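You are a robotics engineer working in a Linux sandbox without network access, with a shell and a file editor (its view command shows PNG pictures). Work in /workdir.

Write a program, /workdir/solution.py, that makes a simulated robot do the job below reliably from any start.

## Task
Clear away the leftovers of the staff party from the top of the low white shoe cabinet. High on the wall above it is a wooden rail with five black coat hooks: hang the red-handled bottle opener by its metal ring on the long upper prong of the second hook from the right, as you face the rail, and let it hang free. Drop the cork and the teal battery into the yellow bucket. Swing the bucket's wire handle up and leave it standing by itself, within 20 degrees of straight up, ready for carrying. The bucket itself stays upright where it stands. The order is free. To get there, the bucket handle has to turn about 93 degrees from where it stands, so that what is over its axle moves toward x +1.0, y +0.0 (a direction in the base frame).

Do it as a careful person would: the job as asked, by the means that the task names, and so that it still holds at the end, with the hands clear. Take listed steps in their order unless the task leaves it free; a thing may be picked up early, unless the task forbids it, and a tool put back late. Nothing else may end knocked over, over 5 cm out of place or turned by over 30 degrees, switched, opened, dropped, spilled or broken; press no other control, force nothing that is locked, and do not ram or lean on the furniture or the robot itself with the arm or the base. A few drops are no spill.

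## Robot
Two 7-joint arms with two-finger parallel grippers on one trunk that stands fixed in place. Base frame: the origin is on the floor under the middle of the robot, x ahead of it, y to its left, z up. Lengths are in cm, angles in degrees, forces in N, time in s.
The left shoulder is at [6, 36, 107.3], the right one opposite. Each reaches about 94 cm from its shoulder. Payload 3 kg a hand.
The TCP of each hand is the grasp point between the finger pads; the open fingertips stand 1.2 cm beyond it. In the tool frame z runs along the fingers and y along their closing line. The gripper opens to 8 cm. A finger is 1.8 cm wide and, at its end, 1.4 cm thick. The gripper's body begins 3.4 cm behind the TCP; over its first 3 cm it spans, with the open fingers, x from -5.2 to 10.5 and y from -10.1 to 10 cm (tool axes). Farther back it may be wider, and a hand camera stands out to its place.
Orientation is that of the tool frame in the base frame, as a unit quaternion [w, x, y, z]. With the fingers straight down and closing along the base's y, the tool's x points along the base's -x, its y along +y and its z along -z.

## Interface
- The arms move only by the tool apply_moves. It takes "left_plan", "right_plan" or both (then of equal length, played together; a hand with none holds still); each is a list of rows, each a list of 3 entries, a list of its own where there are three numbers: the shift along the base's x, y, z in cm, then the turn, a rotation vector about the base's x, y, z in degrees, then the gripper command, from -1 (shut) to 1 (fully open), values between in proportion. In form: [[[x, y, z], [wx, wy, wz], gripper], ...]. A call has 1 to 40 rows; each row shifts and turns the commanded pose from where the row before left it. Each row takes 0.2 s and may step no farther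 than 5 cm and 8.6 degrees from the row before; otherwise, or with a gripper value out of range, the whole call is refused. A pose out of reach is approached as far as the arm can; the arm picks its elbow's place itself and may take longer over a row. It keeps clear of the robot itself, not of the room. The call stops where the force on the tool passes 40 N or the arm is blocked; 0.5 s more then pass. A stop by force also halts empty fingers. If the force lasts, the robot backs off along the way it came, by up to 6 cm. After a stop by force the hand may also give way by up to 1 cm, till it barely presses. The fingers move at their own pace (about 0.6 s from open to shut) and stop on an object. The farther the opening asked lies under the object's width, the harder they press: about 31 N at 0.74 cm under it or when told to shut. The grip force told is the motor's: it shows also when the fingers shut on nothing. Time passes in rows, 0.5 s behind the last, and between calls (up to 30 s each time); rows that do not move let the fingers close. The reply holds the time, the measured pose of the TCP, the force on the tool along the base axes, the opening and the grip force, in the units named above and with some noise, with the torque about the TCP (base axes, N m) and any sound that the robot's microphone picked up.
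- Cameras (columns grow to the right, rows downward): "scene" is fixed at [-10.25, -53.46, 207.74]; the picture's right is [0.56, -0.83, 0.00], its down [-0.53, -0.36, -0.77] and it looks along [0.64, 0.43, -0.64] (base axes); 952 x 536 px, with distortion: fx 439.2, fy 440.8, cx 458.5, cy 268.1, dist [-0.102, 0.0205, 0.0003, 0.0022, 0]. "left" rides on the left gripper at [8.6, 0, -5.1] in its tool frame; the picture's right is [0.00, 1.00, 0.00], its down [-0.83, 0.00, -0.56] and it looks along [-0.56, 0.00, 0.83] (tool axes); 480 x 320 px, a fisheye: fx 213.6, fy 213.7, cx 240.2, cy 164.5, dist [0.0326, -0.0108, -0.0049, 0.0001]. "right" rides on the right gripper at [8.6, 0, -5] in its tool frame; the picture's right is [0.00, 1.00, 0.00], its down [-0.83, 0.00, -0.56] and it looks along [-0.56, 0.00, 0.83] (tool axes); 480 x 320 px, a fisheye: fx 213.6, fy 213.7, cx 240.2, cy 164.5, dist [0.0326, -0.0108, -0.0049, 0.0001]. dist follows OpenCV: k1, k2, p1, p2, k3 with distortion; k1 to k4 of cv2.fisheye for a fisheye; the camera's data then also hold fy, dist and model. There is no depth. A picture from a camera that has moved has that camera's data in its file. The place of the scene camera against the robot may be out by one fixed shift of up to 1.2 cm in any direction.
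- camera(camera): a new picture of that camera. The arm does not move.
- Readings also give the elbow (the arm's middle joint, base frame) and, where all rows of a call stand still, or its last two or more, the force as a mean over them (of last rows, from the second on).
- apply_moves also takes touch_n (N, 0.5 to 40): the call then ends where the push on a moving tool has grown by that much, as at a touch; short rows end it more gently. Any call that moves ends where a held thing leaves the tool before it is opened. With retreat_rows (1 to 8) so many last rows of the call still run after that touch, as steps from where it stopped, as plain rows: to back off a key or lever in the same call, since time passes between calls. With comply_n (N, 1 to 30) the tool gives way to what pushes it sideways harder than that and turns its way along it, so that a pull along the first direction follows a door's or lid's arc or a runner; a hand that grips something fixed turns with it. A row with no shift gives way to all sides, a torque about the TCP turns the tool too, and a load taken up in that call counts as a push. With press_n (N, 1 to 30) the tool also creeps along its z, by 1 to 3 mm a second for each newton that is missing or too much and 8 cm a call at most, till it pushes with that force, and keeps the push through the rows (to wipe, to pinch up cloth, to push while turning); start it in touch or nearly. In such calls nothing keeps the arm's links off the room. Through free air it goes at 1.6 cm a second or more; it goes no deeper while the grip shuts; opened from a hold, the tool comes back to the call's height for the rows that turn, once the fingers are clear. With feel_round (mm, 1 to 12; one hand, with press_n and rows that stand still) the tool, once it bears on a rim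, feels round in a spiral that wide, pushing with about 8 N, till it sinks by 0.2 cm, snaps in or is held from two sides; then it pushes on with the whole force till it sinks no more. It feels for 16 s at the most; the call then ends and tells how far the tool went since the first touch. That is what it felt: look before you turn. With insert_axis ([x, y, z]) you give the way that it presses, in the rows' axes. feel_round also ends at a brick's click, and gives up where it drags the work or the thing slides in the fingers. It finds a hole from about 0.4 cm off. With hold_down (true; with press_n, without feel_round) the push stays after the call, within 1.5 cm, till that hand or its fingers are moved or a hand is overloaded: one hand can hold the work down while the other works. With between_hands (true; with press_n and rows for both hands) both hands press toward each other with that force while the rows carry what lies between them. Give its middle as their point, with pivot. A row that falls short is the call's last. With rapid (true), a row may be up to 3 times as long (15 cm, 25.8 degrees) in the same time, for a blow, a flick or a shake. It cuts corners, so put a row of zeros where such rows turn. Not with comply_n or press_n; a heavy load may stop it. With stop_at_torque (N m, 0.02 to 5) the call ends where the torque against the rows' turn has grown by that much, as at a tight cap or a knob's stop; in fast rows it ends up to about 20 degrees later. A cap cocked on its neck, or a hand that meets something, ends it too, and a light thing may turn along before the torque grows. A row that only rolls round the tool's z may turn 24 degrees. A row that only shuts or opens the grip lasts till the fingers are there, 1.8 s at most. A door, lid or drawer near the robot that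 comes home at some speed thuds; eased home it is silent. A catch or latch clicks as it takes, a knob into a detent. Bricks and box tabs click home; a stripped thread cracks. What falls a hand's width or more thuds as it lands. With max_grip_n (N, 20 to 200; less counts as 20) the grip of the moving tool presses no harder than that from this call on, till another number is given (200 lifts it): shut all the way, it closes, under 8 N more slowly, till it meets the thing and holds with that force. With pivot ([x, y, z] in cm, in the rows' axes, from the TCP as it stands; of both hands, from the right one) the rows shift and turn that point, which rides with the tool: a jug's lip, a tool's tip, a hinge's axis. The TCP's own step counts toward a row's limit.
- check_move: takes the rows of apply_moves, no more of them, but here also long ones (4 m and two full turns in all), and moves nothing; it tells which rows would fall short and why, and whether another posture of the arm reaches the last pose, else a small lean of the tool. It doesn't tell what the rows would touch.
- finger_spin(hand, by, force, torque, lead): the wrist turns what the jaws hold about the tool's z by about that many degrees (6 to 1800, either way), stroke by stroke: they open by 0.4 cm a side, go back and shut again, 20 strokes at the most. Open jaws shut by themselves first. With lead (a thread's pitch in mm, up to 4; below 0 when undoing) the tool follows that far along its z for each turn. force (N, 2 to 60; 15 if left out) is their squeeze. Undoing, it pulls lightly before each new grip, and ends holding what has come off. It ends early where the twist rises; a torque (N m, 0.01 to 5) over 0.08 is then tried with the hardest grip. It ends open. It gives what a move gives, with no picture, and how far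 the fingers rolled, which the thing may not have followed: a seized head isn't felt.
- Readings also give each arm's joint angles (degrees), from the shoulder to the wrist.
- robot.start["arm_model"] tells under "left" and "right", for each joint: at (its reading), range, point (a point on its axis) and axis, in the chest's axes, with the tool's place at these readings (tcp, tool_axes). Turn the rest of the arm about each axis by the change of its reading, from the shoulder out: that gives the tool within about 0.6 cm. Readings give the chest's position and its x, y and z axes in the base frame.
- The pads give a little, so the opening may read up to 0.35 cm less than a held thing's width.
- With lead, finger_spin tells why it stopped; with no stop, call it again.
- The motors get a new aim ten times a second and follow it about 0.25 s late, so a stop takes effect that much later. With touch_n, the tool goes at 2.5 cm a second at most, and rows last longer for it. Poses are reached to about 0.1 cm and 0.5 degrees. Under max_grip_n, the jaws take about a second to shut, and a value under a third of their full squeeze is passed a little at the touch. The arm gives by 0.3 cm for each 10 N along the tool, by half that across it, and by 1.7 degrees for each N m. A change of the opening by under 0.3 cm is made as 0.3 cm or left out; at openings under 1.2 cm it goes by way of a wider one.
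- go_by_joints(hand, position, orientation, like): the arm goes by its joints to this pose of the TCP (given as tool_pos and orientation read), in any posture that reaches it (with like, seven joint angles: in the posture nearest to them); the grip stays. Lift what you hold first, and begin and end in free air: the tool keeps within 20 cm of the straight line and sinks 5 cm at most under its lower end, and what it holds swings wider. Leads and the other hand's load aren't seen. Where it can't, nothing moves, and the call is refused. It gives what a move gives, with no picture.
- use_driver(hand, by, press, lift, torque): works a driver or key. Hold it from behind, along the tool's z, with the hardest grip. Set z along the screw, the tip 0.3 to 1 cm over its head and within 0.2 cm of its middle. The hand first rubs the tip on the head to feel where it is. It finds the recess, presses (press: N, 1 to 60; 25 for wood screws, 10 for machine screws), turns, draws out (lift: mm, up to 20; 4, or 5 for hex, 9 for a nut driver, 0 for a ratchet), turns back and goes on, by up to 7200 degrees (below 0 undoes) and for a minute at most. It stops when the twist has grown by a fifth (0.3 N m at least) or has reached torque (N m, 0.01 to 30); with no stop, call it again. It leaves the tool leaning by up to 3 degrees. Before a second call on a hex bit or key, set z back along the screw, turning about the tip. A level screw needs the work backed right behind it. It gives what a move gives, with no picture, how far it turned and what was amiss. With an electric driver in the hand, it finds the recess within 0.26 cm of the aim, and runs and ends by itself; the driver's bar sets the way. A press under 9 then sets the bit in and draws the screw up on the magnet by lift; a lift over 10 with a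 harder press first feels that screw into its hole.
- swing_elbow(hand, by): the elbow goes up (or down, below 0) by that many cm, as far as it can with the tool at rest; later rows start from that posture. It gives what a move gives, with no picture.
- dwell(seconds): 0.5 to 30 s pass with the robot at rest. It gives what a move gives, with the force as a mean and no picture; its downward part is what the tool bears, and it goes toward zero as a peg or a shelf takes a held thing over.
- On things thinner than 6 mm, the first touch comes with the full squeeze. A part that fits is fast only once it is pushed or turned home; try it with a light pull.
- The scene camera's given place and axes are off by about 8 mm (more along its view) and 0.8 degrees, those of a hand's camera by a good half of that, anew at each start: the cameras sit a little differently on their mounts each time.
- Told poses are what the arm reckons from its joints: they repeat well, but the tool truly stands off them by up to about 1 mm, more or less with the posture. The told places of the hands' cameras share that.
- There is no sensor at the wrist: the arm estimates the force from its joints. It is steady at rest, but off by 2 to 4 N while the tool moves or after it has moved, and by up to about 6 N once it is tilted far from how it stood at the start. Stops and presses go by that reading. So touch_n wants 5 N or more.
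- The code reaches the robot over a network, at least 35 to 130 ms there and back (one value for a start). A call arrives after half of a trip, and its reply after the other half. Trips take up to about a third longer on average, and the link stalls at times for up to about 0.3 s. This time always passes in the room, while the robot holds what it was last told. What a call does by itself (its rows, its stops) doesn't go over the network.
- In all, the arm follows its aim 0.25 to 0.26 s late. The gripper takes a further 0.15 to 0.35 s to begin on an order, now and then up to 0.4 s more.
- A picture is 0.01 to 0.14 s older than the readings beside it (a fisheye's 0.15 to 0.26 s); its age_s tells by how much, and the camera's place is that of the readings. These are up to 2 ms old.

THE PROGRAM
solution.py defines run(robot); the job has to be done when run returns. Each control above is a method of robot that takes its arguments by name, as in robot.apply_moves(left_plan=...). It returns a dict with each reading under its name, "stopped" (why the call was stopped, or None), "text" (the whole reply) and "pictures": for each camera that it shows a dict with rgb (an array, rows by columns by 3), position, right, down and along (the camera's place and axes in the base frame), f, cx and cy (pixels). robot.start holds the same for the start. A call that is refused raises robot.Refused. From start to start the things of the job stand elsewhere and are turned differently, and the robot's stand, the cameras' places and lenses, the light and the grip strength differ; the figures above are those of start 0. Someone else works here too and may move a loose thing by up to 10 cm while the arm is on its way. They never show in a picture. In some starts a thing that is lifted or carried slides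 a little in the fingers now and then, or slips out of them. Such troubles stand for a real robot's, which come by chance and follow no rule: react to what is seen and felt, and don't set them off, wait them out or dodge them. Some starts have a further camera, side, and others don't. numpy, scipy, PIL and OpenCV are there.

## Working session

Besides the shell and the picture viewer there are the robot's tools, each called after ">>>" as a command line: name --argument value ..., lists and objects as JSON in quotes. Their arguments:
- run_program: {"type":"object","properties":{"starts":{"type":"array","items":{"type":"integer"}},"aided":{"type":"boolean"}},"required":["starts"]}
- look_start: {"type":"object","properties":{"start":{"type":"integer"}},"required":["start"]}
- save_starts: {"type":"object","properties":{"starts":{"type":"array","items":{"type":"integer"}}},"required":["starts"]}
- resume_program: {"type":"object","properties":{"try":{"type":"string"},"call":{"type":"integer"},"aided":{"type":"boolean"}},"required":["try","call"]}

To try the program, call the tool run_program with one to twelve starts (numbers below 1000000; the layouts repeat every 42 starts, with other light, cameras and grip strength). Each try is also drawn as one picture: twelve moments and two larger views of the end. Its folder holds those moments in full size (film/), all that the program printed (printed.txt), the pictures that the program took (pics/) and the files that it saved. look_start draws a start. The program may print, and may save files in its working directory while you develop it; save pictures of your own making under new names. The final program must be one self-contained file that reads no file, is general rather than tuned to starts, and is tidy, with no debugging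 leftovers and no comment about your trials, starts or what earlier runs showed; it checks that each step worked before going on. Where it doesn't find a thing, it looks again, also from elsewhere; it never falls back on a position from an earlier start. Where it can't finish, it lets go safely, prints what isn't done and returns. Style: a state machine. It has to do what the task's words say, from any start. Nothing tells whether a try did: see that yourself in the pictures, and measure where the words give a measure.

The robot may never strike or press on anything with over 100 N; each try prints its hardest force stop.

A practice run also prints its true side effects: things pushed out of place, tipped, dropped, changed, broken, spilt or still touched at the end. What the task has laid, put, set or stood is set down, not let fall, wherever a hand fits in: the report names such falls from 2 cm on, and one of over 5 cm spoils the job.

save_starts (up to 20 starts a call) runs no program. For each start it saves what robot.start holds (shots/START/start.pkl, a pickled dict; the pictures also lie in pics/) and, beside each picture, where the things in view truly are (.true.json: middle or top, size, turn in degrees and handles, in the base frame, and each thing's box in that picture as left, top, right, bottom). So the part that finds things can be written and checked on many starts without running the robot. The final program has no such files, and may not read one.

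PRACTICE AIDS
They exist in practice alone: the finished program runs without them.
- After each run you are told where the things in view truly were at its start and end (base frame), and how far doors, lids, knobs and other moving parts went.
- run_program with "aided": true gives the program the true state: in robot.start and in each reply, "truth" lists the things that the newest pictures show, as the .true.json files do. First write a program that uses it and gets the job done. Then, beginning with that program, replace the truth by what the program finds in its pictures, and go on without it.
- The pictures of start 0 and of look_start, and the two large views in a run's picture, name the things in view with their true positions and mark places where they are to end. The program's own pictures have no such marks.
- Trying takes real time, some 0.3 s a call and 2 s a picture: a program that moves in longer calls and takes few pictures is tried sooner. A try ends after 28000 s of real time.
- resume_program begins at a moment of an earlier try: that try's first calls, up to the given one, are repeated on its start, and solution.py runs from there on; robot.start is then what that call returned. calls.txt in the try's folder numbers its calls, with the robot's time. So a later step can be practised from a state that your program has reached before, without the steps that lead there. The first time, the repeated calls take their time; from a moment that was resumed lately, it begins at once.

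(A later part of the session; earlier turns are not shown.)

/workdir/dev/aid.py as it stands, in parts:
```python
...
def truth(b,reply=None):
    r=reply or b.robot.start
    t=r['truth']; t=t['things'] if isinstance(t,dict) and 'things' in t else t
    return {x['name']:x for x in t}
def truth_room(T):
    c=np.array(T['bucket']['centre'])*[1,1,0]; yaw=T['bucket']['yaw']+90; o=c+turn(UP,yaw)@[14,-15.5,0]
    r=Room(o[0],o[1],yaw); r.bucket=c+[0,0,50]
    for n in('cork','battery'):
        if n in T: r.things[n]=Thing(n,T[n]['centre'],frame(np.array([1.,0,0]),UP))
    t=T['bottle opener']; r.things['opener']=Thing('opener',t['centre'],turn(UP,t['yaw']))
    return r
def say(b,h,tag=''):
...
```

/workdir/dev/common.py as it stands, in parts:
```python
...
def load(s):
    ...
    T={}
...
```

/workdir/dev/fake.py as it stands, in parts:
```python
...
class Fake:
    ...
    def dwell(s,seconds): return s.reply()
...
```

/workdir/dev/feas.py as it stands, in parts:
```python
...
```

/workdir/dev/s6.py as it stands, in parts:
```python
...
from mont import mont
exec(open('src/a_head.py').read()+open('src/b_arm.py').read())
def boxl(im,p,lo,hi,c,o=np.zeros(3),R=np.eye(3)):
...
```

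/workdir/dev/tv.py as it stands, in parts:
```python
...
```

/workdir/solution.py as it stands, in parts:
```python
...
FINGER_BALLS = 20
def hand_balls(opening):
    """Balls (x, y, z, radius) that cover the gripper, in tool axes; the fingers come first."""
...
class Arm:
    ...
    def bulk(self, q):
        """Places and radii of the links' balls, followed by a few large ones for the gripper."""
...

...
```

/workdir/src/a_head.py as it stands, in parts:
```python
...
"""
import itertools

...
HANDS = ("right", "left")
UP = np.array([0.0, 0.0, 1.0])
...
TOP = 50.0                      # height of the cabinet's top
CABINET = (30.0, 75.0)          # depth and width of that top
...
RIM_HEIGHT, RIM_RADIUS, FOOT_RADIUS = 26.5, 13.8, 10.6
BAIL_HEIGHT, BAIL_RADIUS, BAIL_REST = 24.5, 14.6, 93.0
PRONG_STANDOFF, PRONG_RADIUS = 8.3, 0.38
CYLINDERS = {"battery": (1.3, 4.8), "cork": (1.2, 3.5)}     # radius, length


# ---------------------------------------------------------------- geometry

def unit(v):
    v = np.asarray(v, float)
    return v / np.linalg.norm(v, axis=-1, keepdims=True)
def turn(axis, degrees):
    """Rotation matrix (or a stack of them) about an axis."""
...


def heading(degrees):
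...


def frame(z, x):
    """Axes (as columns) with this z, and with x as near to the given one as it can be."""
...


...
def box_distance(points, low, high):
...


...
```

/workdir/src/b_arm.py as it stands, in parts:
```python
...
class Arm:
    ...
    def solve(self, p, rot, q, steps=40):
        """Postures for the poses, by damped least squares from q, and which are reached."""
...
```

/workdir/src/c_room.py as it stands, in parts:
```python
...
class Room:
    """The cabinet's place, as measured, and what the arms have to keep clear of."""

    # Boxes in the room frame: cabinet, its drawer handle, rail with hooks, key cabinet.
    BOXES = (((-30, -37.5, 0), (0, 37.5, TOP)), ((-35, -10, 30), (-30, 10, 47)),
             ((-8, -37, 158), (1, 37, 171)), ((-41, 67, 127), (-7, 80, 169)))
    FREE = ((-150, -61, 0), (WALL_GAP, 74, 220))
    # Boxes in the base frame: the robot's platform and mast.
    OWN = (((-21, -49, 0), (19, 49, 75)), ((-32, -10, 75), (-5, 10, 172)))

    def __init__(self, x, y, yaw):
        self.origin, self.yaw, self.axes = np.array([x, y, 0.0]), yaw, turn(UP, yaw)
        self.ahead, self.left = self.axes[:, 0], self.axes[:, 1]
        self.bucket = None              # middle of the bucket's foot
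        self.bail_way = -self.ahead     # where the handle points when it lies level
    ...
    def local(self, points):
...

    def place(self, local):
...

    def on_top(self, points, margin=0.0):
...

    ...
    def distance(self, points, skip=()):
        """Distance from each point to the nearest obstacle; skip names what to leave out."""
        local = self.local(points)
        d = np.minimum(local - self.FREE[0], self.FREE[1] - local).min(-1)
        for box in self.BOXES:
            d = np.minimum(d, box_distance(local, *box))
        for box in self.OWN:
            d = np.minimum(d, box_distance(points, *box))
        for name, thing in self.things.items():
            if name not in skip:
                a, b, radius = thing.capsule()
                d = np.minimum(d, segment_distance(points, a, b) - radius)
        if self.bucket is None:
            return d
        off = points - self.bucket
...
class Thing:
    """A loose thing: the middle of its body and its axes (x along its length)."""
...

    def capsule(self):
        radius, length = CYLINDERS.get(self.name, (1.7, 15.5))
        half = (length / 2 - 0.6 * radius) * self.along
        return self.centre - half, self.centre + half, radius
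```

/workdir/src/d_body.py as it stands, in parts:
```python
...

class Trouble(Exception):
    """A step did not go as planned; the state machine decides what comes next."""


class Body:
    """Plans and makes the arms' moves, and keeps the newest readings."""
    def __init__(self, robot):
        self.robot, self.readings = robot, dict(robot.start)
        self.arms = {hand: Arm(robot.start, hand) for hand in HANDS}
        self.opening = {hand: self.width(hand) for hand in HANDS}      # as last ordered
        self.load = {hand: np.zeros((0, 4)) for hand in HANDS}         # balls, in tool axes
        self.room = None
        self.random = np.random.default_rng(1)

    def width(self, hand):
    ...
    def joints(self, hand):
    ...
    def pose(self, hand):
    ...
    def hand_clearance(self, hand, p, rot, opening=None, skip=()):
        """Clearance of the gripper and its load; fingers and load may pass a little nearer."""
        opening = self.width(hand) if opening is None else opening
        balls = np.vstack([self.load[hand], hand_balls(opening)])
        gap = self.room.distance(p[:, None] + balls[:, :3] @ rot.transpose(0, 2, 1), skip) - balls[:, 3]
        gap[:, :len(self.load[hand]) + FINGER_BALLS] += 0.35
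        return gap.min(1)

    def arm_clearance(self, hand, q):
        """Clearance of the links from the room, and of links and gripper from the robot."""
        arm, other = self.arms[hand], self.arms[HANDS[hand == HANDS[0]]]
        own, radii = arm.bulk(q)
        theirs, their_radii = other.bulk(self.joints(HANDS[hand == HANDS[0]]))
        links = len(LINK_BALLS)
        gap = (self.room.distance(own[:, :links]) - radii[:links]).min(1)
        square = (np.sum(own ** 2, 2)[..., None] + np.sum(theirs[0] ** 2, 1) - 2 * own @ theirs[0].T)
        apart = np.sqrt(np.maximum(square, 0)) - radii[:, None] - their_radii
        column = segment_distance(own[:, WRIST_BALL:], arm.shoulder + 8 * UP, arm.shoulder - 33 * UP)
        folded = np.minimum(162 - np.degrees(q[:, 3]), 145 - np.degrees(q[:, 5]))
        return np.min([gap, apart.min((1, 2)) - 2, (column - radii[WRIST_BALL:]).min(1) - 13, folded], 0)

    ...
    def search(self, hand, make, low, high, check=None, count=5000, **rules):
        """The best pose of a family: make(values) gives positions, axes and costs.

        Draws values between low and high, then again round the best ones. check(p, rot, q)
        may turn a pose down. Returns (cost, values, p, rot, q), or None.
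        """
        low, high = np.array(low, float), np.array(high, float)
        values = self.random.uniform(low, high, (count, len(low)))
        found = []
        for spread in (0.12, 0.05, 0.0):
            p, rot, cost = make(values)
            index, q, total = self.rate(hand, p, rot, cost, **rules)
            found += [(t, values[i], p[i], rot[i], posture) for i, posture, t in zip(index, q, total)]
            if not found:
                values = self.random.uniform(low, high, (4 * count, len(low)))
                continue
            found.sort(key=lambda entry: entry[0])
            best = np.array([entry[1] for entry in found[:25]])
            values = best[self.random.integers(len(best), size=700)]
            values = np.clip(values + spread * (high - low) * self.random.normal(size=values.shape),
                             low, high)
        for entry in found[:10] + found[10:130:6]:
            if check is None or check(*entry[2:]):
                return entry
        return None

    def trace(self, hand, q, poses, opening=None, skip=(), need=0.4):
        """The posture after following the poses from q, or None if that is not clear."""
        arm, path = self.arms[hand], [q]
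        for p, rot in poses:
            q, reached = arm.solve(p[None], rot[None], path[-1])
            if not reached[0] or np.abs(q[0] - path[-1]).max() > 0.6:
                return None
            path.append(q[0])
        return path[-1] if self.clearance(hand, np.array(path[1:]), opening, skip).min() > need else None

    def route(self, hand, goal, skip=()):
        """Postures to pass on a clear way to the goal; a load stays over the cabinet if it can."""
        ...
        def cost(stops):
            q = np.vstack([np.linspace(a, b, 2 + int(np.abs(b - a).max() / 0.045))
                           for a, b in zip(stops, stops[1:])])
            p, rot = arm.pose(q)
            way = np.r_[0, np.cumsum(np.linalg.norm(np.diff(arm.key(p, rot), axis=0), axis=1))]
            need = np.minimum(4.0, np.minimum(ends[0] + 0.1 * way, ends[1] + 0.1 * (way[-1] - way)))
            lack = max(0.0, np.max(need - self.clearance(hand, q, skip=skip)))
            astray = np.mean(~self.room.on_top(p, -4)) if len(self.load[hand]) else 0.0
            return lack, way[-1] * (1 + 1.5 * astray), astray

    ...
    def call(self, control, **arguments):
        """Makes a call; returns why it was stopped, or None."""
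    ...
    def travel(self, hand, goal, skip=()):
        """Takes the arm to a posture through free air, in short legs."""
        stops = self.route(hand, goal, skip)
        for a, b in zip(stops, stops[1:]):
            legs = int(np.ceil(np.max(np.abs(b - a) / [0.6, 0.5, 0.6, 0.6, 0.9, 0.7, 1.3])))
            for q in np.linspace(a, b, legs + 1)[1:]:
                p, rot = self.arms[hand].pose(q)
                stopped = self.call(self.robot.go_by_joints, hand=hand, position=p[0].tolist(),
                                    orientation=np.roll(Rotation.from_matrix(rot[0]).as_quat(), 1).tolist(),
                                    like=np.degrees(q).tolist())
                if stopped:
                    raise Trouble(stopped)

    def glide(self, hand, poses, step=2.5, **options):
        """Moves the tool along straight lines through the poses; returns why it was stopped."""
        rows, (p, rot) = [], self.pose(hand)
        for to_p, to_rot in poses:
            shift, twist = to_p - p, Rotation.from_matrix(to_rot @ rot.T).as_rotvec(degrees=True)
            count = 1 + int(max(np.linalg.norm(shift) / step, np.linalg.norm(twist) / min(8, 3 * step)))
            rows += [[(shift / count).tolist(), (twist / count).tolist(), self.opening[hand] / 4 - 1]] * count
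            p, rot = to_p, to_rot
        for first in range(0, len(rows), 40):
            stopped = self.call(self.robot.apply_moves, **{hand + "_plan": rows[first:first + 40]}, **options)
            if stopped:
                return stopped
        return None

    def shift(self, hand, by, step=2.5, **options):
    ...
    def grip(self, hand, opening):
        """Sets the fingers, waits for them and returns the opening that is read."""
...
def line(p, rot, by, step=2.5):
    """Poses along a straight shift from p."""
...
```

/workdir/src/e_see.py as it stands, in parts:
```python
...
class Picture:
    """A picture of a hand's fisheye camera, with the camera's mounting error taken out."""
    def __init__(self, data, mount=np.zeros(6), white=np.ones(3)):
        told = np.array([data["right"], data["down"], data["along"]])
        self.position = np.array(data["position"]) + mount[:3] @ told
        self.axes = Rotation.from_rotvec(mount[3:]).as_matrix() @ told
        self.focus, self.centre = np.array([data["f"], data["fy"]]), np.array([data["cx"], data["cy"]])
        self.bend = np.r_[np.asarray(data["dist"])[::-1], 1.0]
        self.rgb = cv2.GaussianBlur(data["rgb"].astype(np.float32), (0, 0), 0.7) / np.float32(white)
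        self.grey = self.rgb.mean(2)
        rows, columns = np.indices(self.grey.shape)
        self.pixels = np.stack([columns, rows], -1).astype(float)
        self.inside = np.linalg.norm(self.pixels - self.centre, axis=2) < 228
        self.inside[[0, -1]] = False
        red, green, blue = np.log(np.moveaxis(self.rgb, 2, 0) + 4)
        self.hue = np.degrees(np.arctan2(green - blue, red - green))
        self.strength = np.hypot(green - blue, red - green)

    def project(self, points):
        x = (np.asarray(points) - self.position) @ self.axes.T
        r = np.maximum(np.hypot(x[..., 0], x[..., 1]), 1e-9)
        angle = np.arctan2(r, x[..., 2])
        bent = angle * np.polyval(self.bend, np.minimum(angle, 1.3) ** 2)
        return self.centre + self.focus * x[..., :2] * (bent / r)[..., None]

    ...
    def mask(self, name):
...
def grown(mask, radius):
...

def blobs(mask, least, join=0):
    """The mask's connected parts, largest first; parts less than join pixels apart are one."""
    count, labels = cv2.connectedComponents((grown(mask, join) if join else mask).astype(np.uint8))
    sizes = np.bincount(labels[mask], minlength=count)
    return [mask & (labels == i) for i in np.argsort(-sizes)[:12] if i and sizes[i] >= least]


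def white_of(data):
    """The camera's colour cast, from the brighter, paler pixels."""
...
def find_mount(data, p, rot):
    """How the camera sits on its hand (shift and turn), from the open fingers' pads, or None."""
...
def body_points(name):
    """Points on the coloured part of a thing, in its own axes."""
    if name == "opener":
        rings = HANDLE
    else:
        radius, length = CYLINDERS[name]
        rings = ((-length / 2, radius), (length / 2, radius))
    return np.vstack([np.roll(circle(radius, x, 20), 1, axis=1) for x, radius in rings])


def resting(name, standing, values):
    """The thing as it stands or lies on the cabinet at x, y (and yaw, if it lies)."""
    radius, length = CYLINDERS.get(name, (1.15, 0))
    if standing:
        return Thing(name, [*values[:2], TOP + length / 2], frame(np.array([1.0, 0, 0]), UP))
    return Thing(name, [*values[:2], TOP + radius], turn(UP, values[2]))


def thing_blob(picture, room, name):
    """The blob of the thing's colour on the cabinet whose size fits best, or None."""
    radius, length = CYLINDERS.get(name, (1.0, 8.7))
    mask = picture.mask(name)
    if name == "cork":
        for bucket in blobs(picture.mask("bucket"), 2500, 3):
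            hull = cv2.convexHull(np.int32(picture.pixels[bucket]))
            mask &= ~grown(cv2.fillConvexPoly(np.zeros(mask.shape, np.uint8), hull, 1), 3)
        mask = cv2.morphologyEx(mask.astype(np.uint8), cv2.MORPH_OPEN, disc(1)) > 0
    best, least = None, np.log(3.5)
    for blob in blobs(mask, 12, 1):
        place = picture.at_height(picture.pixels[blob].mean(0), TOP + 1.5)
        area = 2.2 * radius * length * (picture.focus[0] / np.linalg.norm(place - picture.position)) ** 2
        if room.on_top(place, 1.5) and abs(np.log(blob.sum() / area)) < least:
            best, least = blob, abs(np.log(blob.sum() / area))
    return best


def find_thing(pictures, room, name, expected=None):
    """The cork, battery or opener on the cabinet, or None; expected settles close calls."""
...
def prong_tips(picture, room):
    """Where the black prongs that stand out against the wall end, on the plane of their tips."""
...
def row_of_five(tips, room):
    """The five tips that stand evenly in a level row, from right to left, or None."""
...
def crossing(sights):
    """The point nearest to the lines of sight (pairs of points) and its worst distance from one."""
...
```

View /tmp/m.png

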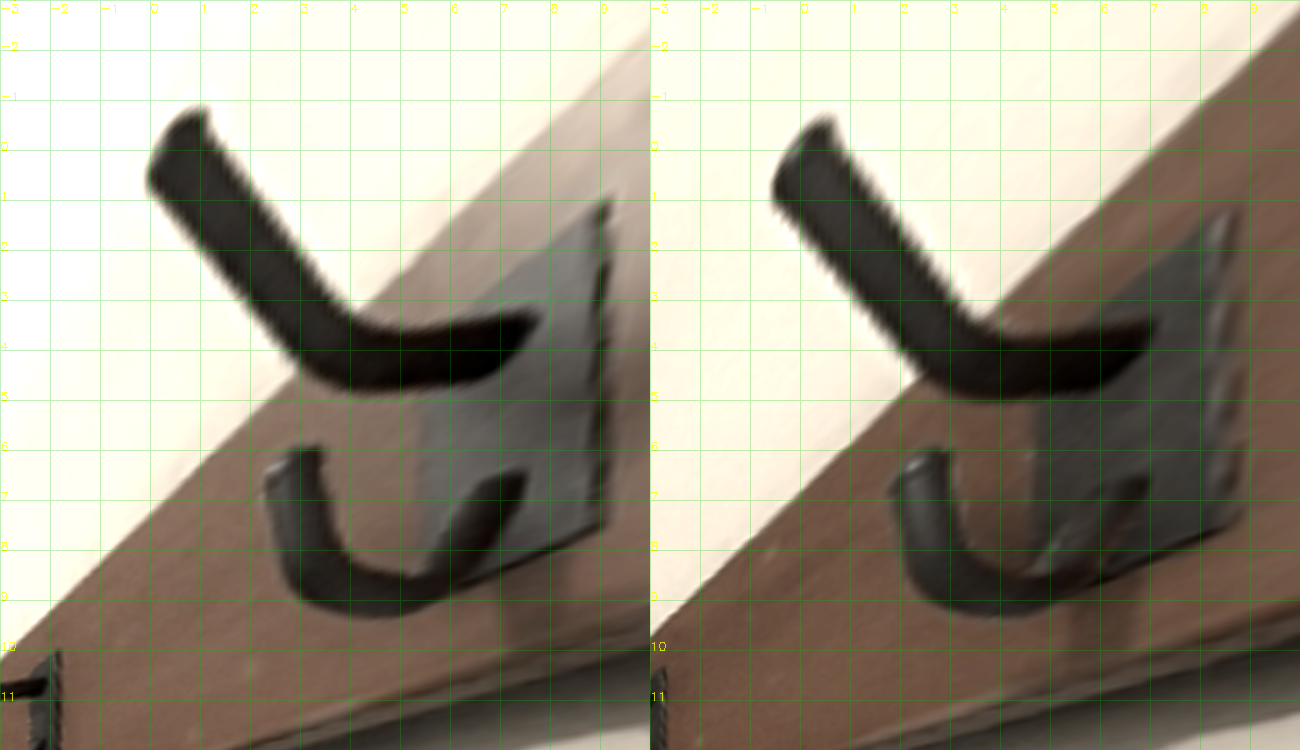

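```bash
cd /workdir; export OMP_NUM_THREADS=1 OPENBLAS_NUM_THREADS=1
python3 - <<'E'
import re
def sub(f,old,new):
    s=open(f).read(); assert old in s,(f,old); open(f,'w').write(s.replace(old,new,1))
# head
sub('src/a_head.py','PRONG_STANDOFF, PRONG_RADIUS = 8.3, 0.38\n','''PRONG_STANDOFF, PRONG_RADIUS, PRONG_SLOPE = 8.4, 0.38, 51.0     # of a hook's upper prong
''')
sub('src/a_head.py','''# radius, length

''','''# radius, length
# The opener, along its length from its middle: the red handle's radii and the ring's opening.
HANDLE = ((-7.1, 0.35), (-6.4, 0.98), (-4.2, 1.15), (-1.5, 1.0), (1.75, 0.78))
RING = 5.3
OPENER_HEIGHT, OPENER_SLOPE = 0.83, 4.2                         # as it lies, ring end down

''')
s=open('src/e_see.py').read()
s=re.sub(r"# The opener's red handle.*?RING = 5.3\n","",s,flags=re.S)
s=s.replace('''    radius, length = CYLINDERS.get(name, (1.15, 0))
    if standing:''','''    if name == "opener":
        return Thing(name, [*values[:2], TOP + OPENER_HEIGHT], turn(UP, values[2]) @ turn([0, 1, 0], OPENER_SLOPE))
    radius, length = CYLINDERS[name]
    if standing:''')
s=s.replace('''    def project(self''','''    def hide(self, points, margin):
        """Leaves out the part of the picture that is covered by the body round these points."""
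        self.inside &= ~grown(hull_of(self.project(points), self.grey.shape), margin)

    def project(self''')
s=s.replace('''def blobs(''','''def hull_of(pixels, shape):
    return cv2.fillConvexPoly(np.zeros(shape, np.uint8), cv2.convexHull(np.int32(pixels)), 1) > 0


def blobs(''')
s=s.replace('''            hull = cv2.convexHull(np.int32(picture.pixels[bucket]))
            mask &= ~grown(cv2.fillConvexPoly(np.zeros(mask.shape, np.uint8), hull, 1), 3)
''','''            mask &= ~grown(hull_of(picture.pixels[bucket], mask.shape), 3)
''')
s=s.replace("        self.inside[[0, -1]] = False\n","        self.inside[0] = self.inside[285:] = False\n")
open('src/e_see.py','w').write(s)
# room
sub('src/c_room.py','''    def capsule(self):''','''    def moved(self, p, rot):
        """From tool axes into the base frame, with the tool at this pose."""
        return Thing(self.name, p + rot @ self.centre, rot @ self.axes)

    def seen_from(self, p, rot):
        """From the base frame into the axes of the tool at this pose."""
        return Thing(self.name, (self.centre - p) @ rot, rot.T @ self.axes)

    def balls(self):
        """Balls (x, y, z, radius) that cover the thing."""
        if self.name == "opener":
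            own = [(x, 0, 0, radius) for x, radius in HANDLE] + [(x, y, 0, 0.4) for x in (4, 6.7) for y in (-1.7, 1.7)]
        else:
            radius, length = CYLINDERS[self.name]
            own = [(x, 0, 0, radius) for x in (radius - length / 2, length / 2 - radius)]
        own = np.array(own)
        return np.column_stack([self.centre + own[:, :3] @ self.axes.T, own[:, 3]])

    def capsule(self):''')
# body
sub('src/d_body.py','''        self.load = {hand: np.zeros((0, 4)) for hand in HANDS}         # balls, in tool axes
''','''        self.hand = None        # the arm at work; the other one waits where it began
        self.held = None        # the Thing in its fingers, in tool axes
''')
sub('src/d_body.py','''        balls = np.vstack([self.load[hand], hand_balls(opening)])
''','''        load = self.held.balls() if self.held and "load" not in skip else np.zeros((0, 4))
        balls = np.vstack([load, hand_balls(opening)])
''')
sub('src/d_body.py','len(self.load[hand]) + FINGER_BALLS','len(load) + FINGER_BALLS')
sub('src/d_body.py','other.bulk(self.joints(HANDS[hand == HANDS[0]]))','other.bulk(other.home)')
sub('src/d_body.py','if len(self.load[hand]) else 0.0','if self.held else 0.0')
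sub('src/d_body.py','''    def trace(self''','''    def search_both(self, make, low, high, check=None, **rules):
        """The hand that suits the family best, and what search gives for it, or None."""
        best = None
        for hand in sorted(HANDS, key=lambda hand: hand != self.hand):
            change = 1.0 if self.hand not in (None, hand) else 0.0
            if best and (self.held or best[0] < change + 1.5):
                break
            entry = self.search(hand, make, low, high, check, **rules)
            if entry and (best is None or entry.cost + change < best[0]):
                best = (entry.cost + change, entry)
        return best and best[1]

    def trace(self''')
s=open('src/d_body.py').read()
s=s.replace('''        Draws values between low and high, then again round the best ones. check(p, rot, q)
        may turn a pose down. Returns (cost, values, p, rot, q), or None.''','''        Draws values between low and high, then again round the best ones. check(plan) may
        turn a pose down. Returns a Plan, or None.''')
s=s.replace("found += [(t, values[i], p[i], rot[i], posture) for","found += [Plan(t, hand, values[i], p[i], rot[i], posture) for")
s=s.replace("found.sort(key=lambda entry: entry[0])","found.sort(key=lambda plan: plan.cost)")
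s=s.replace("[entry[1] for entry in found[:25]]","[plan.values for plan in found[:25]]")
s=s.replace('''        for entry in found[:10] + found[10:130:6]:
            if check is None or check(*entry[2:]):
                return entry
        return None
''','''        return next((plan for plan in found[:10] + found[10:130:6] if check is None or check(plan)), None)
''')
a=s.index('    def search_both'); b=s.index('    def trace(self')
s=s[:a]+'''    def search_both(self, *family, **rules):
        """The best Plan with either hand, or None; a change of hands has to be worth while."""
        first = self.hand or HANDS[0]
        plan = self.search(first, *family, **rules)
        if self.held or (plan and plan.cost < 2.5):
            return plan
        other = self.search(HANDS[first == HANDS[0]], *family, **rules)
        return other if other and (plan is None or other.cost + 1 < plan.cost) else plan

'''+s[b:]
s=s.replace('''class Trouble(Exception):''','''Plan = collections.namedtuple("Plan", "cost hand values p rot q")


class Trouble(Exception):''')
s=s.replace('''        stops = self.route(hand, goal, skip)
''','''        if self.hand not in (None, hand):
            self.park()
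        stops, self.hand = self.route(hand, goal, skip), hand
''')
s=s.replace('''    def glide(self''','''    def park(self):
        if self.hand:
            self.travel(self.hand, self.arms[self.hand].home)
        self.hand = None

    def glide(self''')
open('src/d_body.py','w').write(s)
sub('src/a_head.py','import itertools','import collections\nimport itertools')
E
cat >> src/e_see.py <<'E'
class Eyes:
    """Takes pictures with the hands' cameras, from places that it picks itself."""

    def __init__(self, body):
        self.body = body
        first = body.readings["pictures"]
        self.white = {hand: white_of(first[hand]) for hand in HANDS}
        self.mount = dict.fromkeys(HANDS)
        self.first = [self.develop(hand, first[hand]) for hand in HANDS]
        p, rot = body.pose(HANDS[0])
        told = Picture(first[HANDS[0]])
        self.place, self.axes = (told.position - p) @ rot, told.axes @ rot      # in tool axes

    def develop(self, hand, data):
        (p, rot), width = self.body.pose(hand), self.body.width(hand)
        if self.mount[hand] is None and width > 7.9:
            self.mount[hand] = find_mount(data, p, rot)
        picture = Picture(data, np.zeros(6) if self.mount[hand] is None else self.mount[hand], self.white[hand])
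        for finger in np.split(hand_balls(width)[:FINGER_BALLS, :3], 2):
            picture.hide(p + finger @ rot.T, 12)
        return picture

    def snap(self, hand):
        """A picture from where the hand is, once it has come to rest."""
        self.body.call(self.body.robot.dwell, seconds=0.5)
        self.body.call(self.body.robot.camera, camera=hand)
        return self.develop(hand, self.body.readings["pictures"][hand])

    def look(self, target, azimuth, elevation, distance, roll=(0, 180), hand=None):
        """A picture of the target; each of the view's figures is a wish and its leeway.

        The azimuth counts from the room's u axis. With roll 0 the picture's top is up.
        """
        body, room = self.body, self.body.room
        wish, leeway = np.array([azimuth, elevation, distance, roll], float).T
        weight = 2.0 * (leeway < 180)

        def make(values):
            azimuth, elevation, distance, roll = values.T
            slope = np.radians(elevation)[:, None]
            along = np.cos(slope) * heading(room.yaw + azimuth) + np.sin(slope) * UP
            rot = frame(along, heading(room.yaw + azimuth - 90)) @ turn(UP, roll) @ self.axes
            camera = target - distance[:, None] * along
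            return camera - rot @ self.place, rot, ((values - wish) / leeway) ** 2 @ weight

        family, rules = (make, wish - leeway, wish + leeway), {"need": 2.0, "want": 5.0, "count": 2000}
        plan = body.search(hand, *family, **rules) if hand else body.search_both(*family, **rules)
        if plan is None:
            raise Trouble("no place to look from")
        body.travel(plan.hand, plan.q)
        return self.snap(plan.hand)


E
cat > src/f_plans.py <<'E'
# ---------------------------------------------------------------- families of poses
# Each is a function from values to poses and their costs, with the values' low and high ends.

DOWN = np.diag([-1.0, 1.0, -1.0])       # fingers down, closing along y, camera toward -x
GRASP_OPENING = 4.6


def tool_axes(yaw, lean, pitch):
    """Fingers down, camera toward yaw; pitch tips them that way, lean tilts their closing line."""
    return turn(UP, yaw + 180) @ turn([1, 0, 0], lean) @ turn([0, 1, 0], pitch) @ DOWN


def bearing(v):
    return np.degrees(np.arctan2(v[1], v[0]))


def cylinder_grasps(thing):
    """Grasps on the cork or the battery, standing or lying."""
    radius, length = CYLINDERS[thing.name]
    standing = abs(thing.along[2]) > 0.7

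    def make(values):
        yaw, lean, pitch, depth, short = values.T
        cost = (lean / 14) ** 2 + (pitch / 50) ** 2 + (short / 0.6) ** 2
        if standing:
            point = thing.centre + (length / 2 - depth)[:, None] * UP
            cost += np.maximum(0, 1.5 + radius * np.abs(np.radians(lean)) - depth) ** 2 * 1.5
        else:
            yaw = bearing(thing.along) + 180 * (yaw > 0)
            point = thing.centre + (depth - 1.2)[:, None] * thing.along + 0.3 * UP
            cost += (depth - 1.2) ** 2
        rot = tool_axes(yaw, lean, pitch)
        return point - short[:, None] * rot[:, :, 2], rot, cost

    return make, (-180, -22, -65, 0.4, 0), (180, 22, 65, 2.0, 0.8)


def opener_grasps(thing, ranges, weight):
    """Grasps on the opener's handle: flip, lean, pitch, place along it, height over its axis."""

    def make(values):
        flip, lean, pitch, along, lift = values.T
        rot = tool_axes(bearing(thing.along) + 180 * (flip > 0), lean, pitch)
        point = thing.centre + along[:, None] * thing.along + lift[:, None] * UP
        return point, rot, (lean / 10) ** 2 + (lift / 0.7) ** 2 + weight(pitch, along)

    return (make, *np.array(ranges).T)


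def any_opener_grasp(thing):
    return opener_grasps(thing, [(-1, 1), (-15, 15), (-45, 45), (-4.5, -0.5), (0.2, 0.85)],
                         lambda pitch, along: (pitch / 35) ** 2 + ((along + 2.5) / 2.5) ** 2)


def hanging_grasp(thing):
    """The ring stands out ahead of the fingers, before the hand's camera."""
    return opener_grasps(thing, [(-1, -1), (-3, 3), (30, 38), (-4.6, -4.2), (0.5, 0.8)],
                         lambda pitch, along: ((pitch - 34) / 5) ** 2)


def laying_places(room, held):
    """Poses that put the opener, held like this, on a free part of the cabinet."""

    def make(values):
        u, v, yaw = values.T
        axes = turn(UP, room.yaw + yaw) @ turn([0, 1, 0], OPENER_SLOPE)
        centre = room.place(np.column_stack([u, v, np.full_like(u, TOP + OPENER_HEIGHT)]))
        points = centre[:, None] + np.linspace(-7, 7, 5)[:, None] * axes[:, None, :, 0]
        cramped = np.maximum(0, 1 - room.distance(points, ("cabinet", "opener")).min(1) / 8)
        rot = axes @ held.axes.T
        return centre - rot @ held.centre, rot, 20 * cramped ** 2 + 100 * ~room.on_top(points, -3.5).all(1)

    return make, (-CABINET[0], -CABINET[1] / 2, -110), (0, CABINET[1] / 2, 110)


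def dropping_places(room):
    """Poses in or over the bucket's mouth; the deeper and the nearer to its middle the better."""

    def make(values):
        yaw, lean, pitch, side, off, depth = values.T
        p = room.bucket + off[:, None] * heading(side) + (RIM_HEIGHT - depth)[:, None] * UP
        return p, tool_axes(yaw, lean, pitch), (off / 6) ** 2 + ((9 - depth) / 7) ** 2 + (pitch / 60) ** 2

    return make, (-180, -20, -60, -180, 0, -3), (180, 20, 60, 180, 8, 9)


def threading_poses(room, ring_at, held):
    """Poses that bring the held opener's ring to a point of the prong, across it."""

    def make(values):
        yaw, rise, roll = values.T
        axes = turn(UP, room.yaw + yaw) @ turn([0, 1, 0], -rise) @ turn([1, 0, 0], roll)
        rot = axes @ held.axes.T
        askew = np.degrees(np.arccos(axes[:, :, 2] @ prong_way(room)))
        cost = (askew / 14) ** 2 + (yaw / 25) ** 2 + ((rise - 55) / 10) ** 2
        return ring_at - rot @ (held.centre + RING * held.along), rot, cost

    return make, (-40, 35, -35), (40, 66, 35)


def prong_way(room):
    """From the prong's bend toward its tip."""
    return np.sin(np.radians(PRONG_SLOPE)) * UP - np.cos(np.radians(PRONG_SLOPE)) * room.ahead


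E
python3 - <<'E'
def sub(f,old,new):
    s=open(f).read(); assert old in s,(f,old); open(f,'w').write(s.replace(old,new,1))
sub('/workdir/src/c_room.py','''    # Boxes in the room frame: cabinet, its drawer handle, rail with hooks, key cabinet.
    BOXES = (((-30, -37.5, 0), (0, 37.5, TOP)), ((-35, -10, 30), (-30, 10, 47)),
             ((-8, -37, 158), (1, 37, 171)), ((-41, 67, 127), (-7, 80, 169)))
''','''    # Boxes in the room frame.
    BOXES = {"cabinet": ((-30, -37.5, 0), (0, 37.5, TOP)), "drawer": ((-35, -10, 30), (-30, 10, 47)),
             "rail": ((-8, -37, 158), (1, 37, 171)), "key box": ((-41, 67, 127), (-7, 80, 169))}
''')
sub('/workdir/src/c_room.py','''        for box in self.BOXES:
            d = np.minimum(d, box_distance(local, *box))
''','''        for name, box in self.BOXES.items():
            if name not in skip:
                d = np.minimum(d, box_distance(local, *box))
''')
E
cat > dev/exp1.py <<'E'
def run(robot):
    b=Body(robot); e=Eyes(b); tr=truth_room(truth(b)); b.room=r=tr; h='right'
    print('mount',e.mount)
    pic=e.look(r.place([-7.4,0,170]),(0,15),(30,8),(38,6),(180,15)); row=row_of_five(prong_tips(pic,r),r); print(r.local(row)); h=b.hand
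    S=[(pic.position,row[1])]; tip=row[1]
    for az in(0,-35,35):
        pic=e.look(tip,(az,18),(35,10),(19,5),(180,25),h); tips=prong_tips(pic,r); t=tips[np.argmin(np.linalg.norm(tips-tip,axis=1))]; S.append((pic.position,t)); print(r.local(t),r.local(pic.position))
    tip,err=crossing(S[1:]); print('tip',r.local(tip),err,crossing(S)[1])
    o=r.things['opener']; o=r.things['opener']=resting('opener',False,[*o.centre[:2],bearing(o.along)])
    pl=b.search(h,*hanging_grasp(o),opening=GRASP_OPENING,skip=('opener',)); print(pl)
    q=b.trace(h,pl.q,line(pl.p,pl.rot,-7*pl.rot[:,2]),GRASP_OPENING,('opener',)); b.grip(h,GRASP_OPENING); b.travel(h,q)
    s=find_thing([e.snap(h)],r,'opener',o); print('seen',s.centre-o.centre,bearing(s.along)-bearing(o.along))
    p,R,_=hanging_grasp(s)[0](pl.values[None]); print(b.glide(h,[(p[0],R[0])],1.0,touch_n=8)); e.snap(h); say(b,h,'at')
    print('grip',b.grip(h,0)); say(b,h,'shut'); e.snap(h); b.held=s.seen_from(*b.pose(h)); del r.things['opener']; print('held',b.held.centre,b.held.axes)
    b.shift(h,6*UP); e.snap(h); snap(b,h,['bottle opener']); say(b,h)
    w=prong_way(r)
    pl=b.search(h,*threading_poses(r,tip-3.3*w,b.held),skip=('load',)); print(pl)
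    q=b.trace(h,pl.q,line(pl.p,pl.rot,9*w),skip=('load',)); b.travel(h,q); e.snap(h); say(b,h,'pre'); snap(b,h,['bottle opener'])
    for k in(5,3.3,1.6,0):
        b.glide(h,[(pl.p+k*w,pl.rot)],0.5,touch_n=7); say(b,h,k); e.snap(h)
    snap(b,'scene',['bottle opener'])
    al=pl.rot@b.held.along; b.shift(h,-2*al,0.2,touch_n=5); say(b,h,'pull'); print((b.pose(h)[0]-pl.p)@al); e.snap(h)
    b.grip(h,5); b.held=None; say(b,h,'open'); e.snap(h); b.shift(h,-8*pl.rot[:,2],1.5); e.snap(h); snap(b,h,['bottle opener']); robot.dwell(seconds=3); snap(b,h,['bottle opener']); snap(b,'scene',['bottle opener'])
    e.look(tip-7*UP,(40,15),(0,15),(22,5),(0,180),h)
E
cat > dev/mk.sh <<'E'
#!/bin/bash
# mk.sh            -> final program ; mk.sh exp.py -> library + experiment ; mk.sh log -> program + logging
cd /workdir
if [ -z "$1" ]; then cat src/*.py > solution.py
elif [ "$1" = log ]; then cat src/*.py dev/aid.py dev/log.py > solution.py
else cat src/*.py dev/aid.py $1 > solution.py; fi
python3 -m py_compile solution.py
E
chmod +x dev/mk.sh; dev/mk.sh dev/exp1.py; python3 dev/feas.py 2>&1 | tail -1
python3 - <<'E'
import sys; sys.path.insert(0,'/workdir/dev')
from common import *
for s in range(42):
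    d,T=load(s); o=T['bottle opener']; print(s,T['bucket']['yaw']+90,T['bucket']['centre'][:2],'op',o['centre'][:2],o['yaw'],'b',T.get('battery',{}).get('centre'),'c',T.get('cork',{}).get('centre'))
E
```

```text
0 0.0 [70.0, 5.0] op [60.4, -31.4] -122.0 b [66.4, -19.7, 52.4] c [70.2, -43.3, 51.7]
1 -45.0 [49.5, -56.6] op [23.8, -88.8] 44.0 b [21.1, -65.7, 52.4] c [23.9, -80.9, 51.7]
2 0.0 [65.0, 25.0] op [56.0, 2.4] 161.0 b [69.0, 7.2, 52.4] c [72.3, -21.3, 51.7]
3 0.0 [70.0, -5.0] op [73.9, -43.9] 52.0 b [59.6, -52.5, 52.4] c [64.9, -52.4, 51.7]
4 0.0 [65.0, 25.0] op [74.3, -15.1] 116.0 b [74.6, 6.2, 52.4] c [64.5, -11.2, 51.7]
5 0.0 [70.0, 5.0] op [81.4, -34.1] -90.0 b [76.5, -22.7, 52.4] c [69.3, -37.8, 51.7]
6 45.0 [46.0, 53.0] op [78.0, 20.0] 141.0 b [61.2, 36.2, 52.4] c [56.3, 25.3, 51.7]
7 0.0 [70.0, 0.0] op [78.2, -38.2] -70.0 b [60.0, -27.9, 52.4] c [58.6, -48.8, 51.7]
8 45.0 [49.5, 49.5] op [73.2, 31.5] 128.0 b [68.6, 23.5, 52.4] c [59.8, 22.9, 51.7]
9 0.0 [70.0, 0.0] op [75.5, -42.7] 144.0 b [65.2, -39.0, 52.4] c [80.4, -32.6, 51.7]
10 0.0 [65.0, 25.0] op [56.4, -6.3] 118.0 b [52.1, -22.2, 52.4] c [74.7, -23.8, 51.7]
11 0.0 [70.0, 0.0] op [74.6, -41.9] -70.0 b [64.6, -33.9, 52.4] c [66.0, -42.3, 51.7]
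12 0.0 [65.0, 25.0] op [73.8, -2.3] -94.0 b [51.0, -9.1, 52.4] c [76.5, -15.5, 51.7]
13 45.0 [53.0, 53.0] op [73.9, 17.6] -80.0 b [68.0, 34.4, 52.4] c [57.4, 29.3, 51.7]
14 0.0 [65.0, 25.0] op [67.2, -6.5] 53.0 b [55.6, -2.3, 52.4] c [61.0, -25.4, 51.7]
15 0.0 [70.0, -5.0] op [72.1, -49.1] -64.0 b [81.1, -43.9, 52.4] c [71.1, -33.8, 51.7]
16 -45.0 [49.5, -49.5] op [36.8, -76.2] 55.0 b [17.0, -78.4, 52.4] c [30.2, -71.5, 51.7]
17 0.0 [70.0, -5.0] op [71.8, -43.0] 180.0 b [56.2, -26.7, 52.4] c [72.2, -35.2, 51.7]
18 0.0 [70.0, -5.0] op [75.5, -49.1] -176.0 b [58.2, -40.2, 52.4] c None
19 0.0 [70.0, 0.0] op [71.8, -38.4] -145.0 b [68.9, -27.8, 52.4] c [57.0, -23.2, 51.7]
20 0.0 [75.0, 5.0] op [81.7, -31.8] -144.0 b [64.5, -17.9, 52.4] c None
21 0.0 [70.0, 0.0] op [75.9, -28.7] 28.0 b [65.9, -38.0, 52.4] c [79.5, -40.6, 51.7]
22 45.0 [46.0, 53.0] op [76.8, 20.8] -14.0 b [55.0, 37.8, 52.4] c [57.7, 30.8, 51.7]
23 45.0 [49.5, 49.5] op [75.2, 22.1] 26.0 b [53.7, 26.0, 52.4] c [69.4, 27.1, 51.7]
24 0.0 [75.0, 15.0] op [79.3, -24.4] 84.0 b [69.5, -23.3, 52.4] c [73.0, -6.1, 51.7]
25 0.0 [70.0, 20.0] op [77.6, -7.1] 135.0 b [59.8, 2.8, 52.4] c [75.8, -20.3, 51.7]
26 0.0 [70.0, -5.0] op [69.8, -41.3] 126.0 b [61.2, -24.3, 52.4] c [73.0, -54.3, 51.7]
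27 45.0 [46.0, 53.0] op [65.1, 34.2] -62.0 b [68.2, 46.4, 52.4] c [78.0, 26.9, 51.7]
28 0.0 [65.0, 25.0] op [68.4, -4.7] 130.0 b [68.5, 6.8, 52.4] c [72.2, -19.6, 51.7]
29 0.0 [70.0, 0.0] op [69.5, -28.4] 178.0 b [82.6, -34.6, 52.4] c [73.0, -40.0, 51.7]
30 0.0 [75.0, 0.0] op [68.0, -34.2] 159.0 b [75.7, -44.5, 52.4] c [82.3, -41.1, 51.7]
31 0.0 [70.0, 0.0] op [74.0, -31.9] 179.0 b [74.3, -22.5, 52.4] c [81.0, -43.1, 51.7]
32 0.0 [65.0, 25.0] op [66.7, -16.8] -101.0 b [77.2, -10.4, 52.4] c [63.7, 3.1, 51.7]
33 0.0 [75.0, 15.0] op [81.4, -28.8] 47.0 b [63.5, -14.4, 52.4] c [66.9, -23.2, 51.7]
34 45.0 [49.5, 49.5] op [72.3, 21.5] -48.0 b [58.5, 26.9, 52.4] c [63.6, 19.8, 51.7]
35 0.0 [75.0, -5.0] op [72.2, -36.8] 17.0 b [72.0, -29.9, 52.4] c [74.3, -52.7, 51.7]
36 0.0 [65.0, 25.0] op [71.6, -6.3] -148.0 b [78.1, 6.9, 52.4] c [58.4, -5.1, 51.7]
37 0.0 [70.0, -5.0] op [79.8, -28.9] 85.0 b [64.1, -35.0, 52.4] c [72.0, -53.7, 51.7]
38 0.0 [75.0, -5.0] op [71.1, -53.6] -13.0 b [82.1, -31.6, 52.4] c [66.8, -45.1, 51.7]
39 0.0 [65.0, 25.0] op [55.3, -11.7] 175.0 b [71.6, -16.4, 52.4] c [63.4, -6.0, 51.7]
40 45.0 [49.5, 49.5] op [69.3, 15.1] -28.0 b [69.1, 37.7, 52.4] c [84.5, 26.2, 51.7]
41 0.0 [70.0, 20.0] op [69.6, -5.2] -45.0 b [58.4, -11.5, 52.4] c [63.4, -24.3, 51.7]
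```

>>> run_program --starts '[35]' --aided true

```text
start 35: the program crashed; ended at 26 s after 18 calls; force stops 0; side effects: none; picture: runs/008_start35/film.png
truly, at the start (base frame, cm): bottle opener middle [72.2, -36.8, 51.2], turned 17.0 degrees; fourth coat hooks hook top [84.5, -34.0, 166.8], turned -90.0 degrees; battery middle [72.0, -29.9, 52.4], turned 100.0 degrees; bucket middle [75.0, -5.0, 63.2], turned -90.0 degrees; cork middle [74.3, -52.7, 51.7], turned -50.0 degrees; bucket handle middle [61.7, -5.0, 73.8], turned to 93.0 degrees (shut 93.0, open -93.0); key cabinet door middle [65.1, 49.8, 148.0], turned to 0.0 degrees (shut 0.0, open 105.0)
truly, at the end (base frame, cm): bottle opener middle [72.2, -36.8, 51.2], turned 17.0 degrees; fourth coat hooks hook top [84.5, -34.0, 166.8], turned -90.0 degrees; battery middle [72.0, -29.9, 52.4], turned 100.0 degrees; bucket middle [75.0, -5.0, 63.2], turned -90.0 degrees; cork middle [74.3, -52.7, 51.7], turned -50.0 degrees; bucket handle middle [61.7, -5.0, 73.8], turned to 93.0 degrees (shut 93.0, open -93.0); key cabinet door middle [65.1, 49.8, 148.0], turned to 0.0 degrees (shut 0.0, open 105.0)
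truly, parts that move: bucket handle turns from 93 (shut) to -93 (open) degrees: 93 at the start, 93 to 93 on the way, 93 at the end; key cabinet door turns from 0 (shut) to 105 (open) degrees: 0 at the start, 0 to 0 on the way, 0 at the end
mount {'right': array([ 0.16, -0.36, -0.69, -0.  ,  0.  ,  0.  ]), 'left': array([ 0.17, -0.27,  0.58, -0.  ,  0.  ,  0.  ])}
[[ -7.4  -27.56 169.78]
 [ -7.4  -13.56 169.78]
 [ -7.4    0.36 169.78]
 [ -7.4   14.2  169.86]
 [ -7.4   28.12 169.86]]
[ -7.4  -13.56 169.99] [-23.36 -13.42 157.99]
[ -7.4  -13.56 169.98] [-21.48  -5.23 157.26]
[ -7.4  -13.64 169.96] [-21.31 -22.27 157.48]
tip [ -7.33 -13.58 170.03] 0.022477539657645852 0.12753422150033142
Plan(cost=np.float64(4.403443205146345), hand='right', values=array([-1.  , -0.09, 31.87, -4.53,  0.69]), p=array([ 67.88, -38.12,  51.85]), rot=array([[ 0.81,  0.29,  0.5 ],
       [ 0.25, -0.96,  0.16],
       [ 0.53, -0.  , -0.85]]), q=array([-0.18,  1.49, -0.03,  1.51, -0.66, -0.45, -2.93]))
Traceback (most recent call last):
  File "solution.py", line 1028, in run
    q=b.trace(h,pl.q,line(pl.p,pl.rot,-7*pl.rot[:,2]),GRASP_OPENING,('opener',)); b.grip(h,GRASP_OPENING); b.travel(h,q)
                                                                                                           ~~~~~~~~^^^^^
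  File "solution.py", line 488, in travel
    stops, self.hand = self.route(hand, goal, skip), hand
                       ~~~~~~~~~~^^^^^^^^^^^^^^^^^^
  File "solution.py", line 443, in route
    ends = np.minimum(self.clearance(hand, np.array([start, goal]), skip=skip), 4.0) - 0.3
                                           ~~~~~~~~^^^^^^^^^^^^^^^
ValueError: setting an array element with a sequence. The requested array has an inhomogeneous shape after 1 dimensions. The detected shape was (2,) + inhomogeneous part.
```

>>> run_program --starts '[38,41]' --aided true

```text
start 38: the program crashed; ended at 27 s after 18 calls; force stops 0; side effects: none; picture: runs/009_start38/film.png
truly, at the start (base frame, cm): bottle opener middle [71.1, -53.6, 51.2], turned -13.0 degrees; fourth coat hooks hook top [84.5, -34.0, 166.8], turned -90.0 degrees; battery middle [82.1, -31.6, 52.4], turned 119.0 degrees; bucket middle [75.0, -5.0, 63.2], turned -90.0 degrees; cork middle [66.8, -45.1, 51.7], turned -88.0 degrees; bucket handle middle [61.7, -5.0, 73.8], turned to 93.0 degrees (shut 93.0, open -93.0); key cabinet door middle [65.1, 49.8, 148.0], turned to 0.0 degrees (shut 0.0, open 105.0)
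truly, at the end (base frame, cm): bottle opener middle [71.1, -53.6, 51.2], turned -13.0 degrees; fourth coat hooks hook top [84.5, -34.0, 166.8], turned -90.0 degrees; battery middle [82.1, -31.6, 52.4], turned 119.0 degrees; bucket middle [75.0, -5.0, 63.2], turned -90.0 degrees; cork middle [66.8, -45.1, 51.7], turned -88.0 degrees; bucket handle middle [61.7, -5.0, 73.8], turned to 93.0 degrees (shut 93.0, open -93.0); key cabinet door middle [65.1, 49.8, 148.0], turned to 0.0 degrees (shut 0.0, open 105.0)
truly, parts that move: bucket handle turns from 93 (shut) to -93 (open) degrees: 93 at the start, 93 to 93 on the way, 93 at the end; key cabinet door turns from 0 (shut) to 105 (open) degrees: 0 at the start, 0 to 0 on the way, 0 at the end
mount {'right': array([-0.02,  0.  , -0.74,  0.  ,  0.  ,  0.01]), 'left': array([-0.34, -0.1 , -0.13, -0.  ,  0.  ,  0.  ])}
[[ -7.4  -27.4  169.52]
 [ -7.4  -13.48 169.6 ]
 [ -7.4    0.44 169.6 ]
 [ -7.4   14.36 169.68]
 [ -7.4   28.2  169.68]]
[ -7.4  -13.48 169.91] [-23.73 -13.34 158.23]
[ -7.4  -13.48 169.96] [-21.88  -5.1  157.32]
[ -7.4  -13.56 169.99] [-21.41 -22.28 157.59]
tip [ -7.33 -13.51 170.01] 0.04923334364852269 0.22848044621605598
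Plan(cost=np.float64(4.485666340486136), hand='right', values=array([-1.  , -0.77, 32.39, -4.6 ,  0.67]), p=array([ 66.63, -52.57,  51.84]), rot=array([[ 0.82, -0.22,  0.52],
       [-0.2 , -0.97, -0.11],
       [ 0.54, -0.01, -0.84]]), q=array([-0.26,  1.48, -0.06,  1.55, -0.18, -0.47, -2.97]))
Traceback (most recent call last):
  File "solution.py", line 1028, in run
    q=b.trace(h,pl.q,line(pl.p,pl.rot,-7*pl.rot[:,2]),GRASP_OPENING,('opener',)); b.grip(h,GRASP_OPENING); b.travel(h,q)
                                                                                                           ~~~~~~~~^^^^^
  File "solution.py", line 488, in travel
    stops, self.hand = self.route(hand, goal, skip), hand
                       ~~~~~~~~~~^^^^^^^^^^^^^^^^^^
  File "solution.py", line 443, in route
    ends = np.minimum(self.clearance(hand, np.array([start, goal]), skip=skip), 4.0) - 0.3
                                           ~~~~~~~~^^^^^^^^^^^^^^^
ValueError: setting an array element with a sequence. The requested array has an inhomogeneous shape after 1 dimensions. The detected shape was (2,) + inhomogeneous part.

start 41: the program crashed; ended at 20 s after 15 calls; force stops 0; side effects: none; picture: runs/009_start41/film.png
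truly, at the start (base frame, cm): bottle opener middle [69.6, -5.2, 51.2], turned -45.0 degrees; fourth coat hooks hook top [79.5, -9.0, 166.8], turned -90.0 degrees; battery middle [58.4, -11.5, 52.4], turned -146.0 degrees; bucket middle [70.0, 20.0, 63.2], turned -90.0 degrees; cork middle [63.4, -24.3, 51.7], turned -2.0 degrees; bucket handle middle [56.7, 20.0, 73.8], turned to 93.0 degrees (shut 93.0, open -93.0); key cabinet door middle [60.1, 74.8, 148.0], turned to 0.0 degrees (shut 0.0, open 105.0)
truly, at the end (base frame, cm): bottle opener middle [69.6, -5.2, 51.2], turned -45.0 degrees; fourth coat hooks hook top [79.5, -9.0, 166.8], turned -90.0 degrees; battery middle [58.4, -11.5, 52.4], turned -146.0 degrees; bucket middle [70.0, 20.0, 63.2], turned -90.0 degrees; cork middle [63.4, -24.3, 51.7], turned -2.0 degrees; bucket handle middle [56.7, 20.0, 73.8], turned to 93.0 degrees (shut 93.0, open -93.0); key cabinet door middle [60.1, 74.8, 148.0], turned to 0.0 degrees (shut 0.0, open 105.0)
truly, parts that move: bucket handle turns from 93 (shut) to -93 (open) degrees: 93 at the start, 93 to 93 on the way, 93 at the end; key cabinet door turns from 0 (shut) to 105 (open) degrees: 0 at the start, 0 to 0 on the way, 0 at the end
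mount {'right': array([-0.16,  0.74,  0.37,  0.  ,  0.  ,  0.01]), 'left': array([-0.04, -0.09, -0.16, -0.  , -0.  , -0.01])}
[[ -7.4  -27.8  169.51]
 [ -7.4  -13.8  169.59]
 [ -7.4    0.2  169.59]
 [ -7.4   14.12 169.67]
 [ -7.4   27.88 169.67]]
[ -7.4  -13.56 169.89] [-23.02 -13.96 159.49]
[ -7.4  -13.56 169.83] [-22.58  -7.49 157.19]
[ -7.4  -13.64 169.86] [-20.41 -22.73 159.46]
tip [ -7.32 -13.58 169.92] 0.027247706858714037 0.21439531225106706
None
Traceback (most recent call last):
  File "solution.py", line 1028, in run
    q=b.trace(h,pl.q,line(pl.p,pl.rot,-7*pl.rot[:,2]),GRASP_OPENING,('opener',)); b.grip(h,GRASP_OPENING); b.travel(h,q)
                ^^^^
AttributeError: 'NoneType' object has no attribute 'q'
```

```bash
cd /workdir; export OMP_NUM_THREADS=1 OPENBLAS_NUM_THREADS=1
cat > /tmp/t.py <<'E'
import sys; sys.path.insert(0,'dev')
from tv import *
b=Body(Fake(38,globals())); r=b.room=truth_room(truth(b)); h='right'; a=b.arms[h]; print(np.degrees(a.low),np.degrees(a.high))
o=r.things['opener']; o=r.things['opener']=resting('opener',False,[*o.centre[:2],bearing(o.along)])
pl=b.search(h,*hanging_grasp(o),opening=GRASP_OPENING,skip=('opener',)); q=pl.q
print(np.degrees(q))
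for p,R in line(pl.p,pl.rot,-7*pl.rot[:,2]):
    q,ok=a.solve(p[None],R[None],q); q=q[0]; print(ok,np.degrees(q),b.hand_clearance(h,p[None],R[None],4.6,('opener',)),b.arm_clearance(h,q[None]))
E
python3 /tmp/t.py
```

```text
[-163.54  -98.54 -163.54    6.46 -163.54  -32.54 -208.54] [163.54  98.54 163.54 173.54 163.54 178.54 118.54]
[ -12.5    85.01   -7.23   88.39  -15.69  -26.3  -161.71]
[ True] [ -11.51   80.76   -8.06   95.1   -15.42  -28.77 -161.59] [2.76] [9.]
[ True] [ -10.66   76.75   -8.77  101.25  -15.28  -30.91 -161.57] [3.41] [11.32]
[False] [ -10.07   72.85   -9.21  107.02  -15.03  -32.54 -162.  ] [4.93] [13.6]
```

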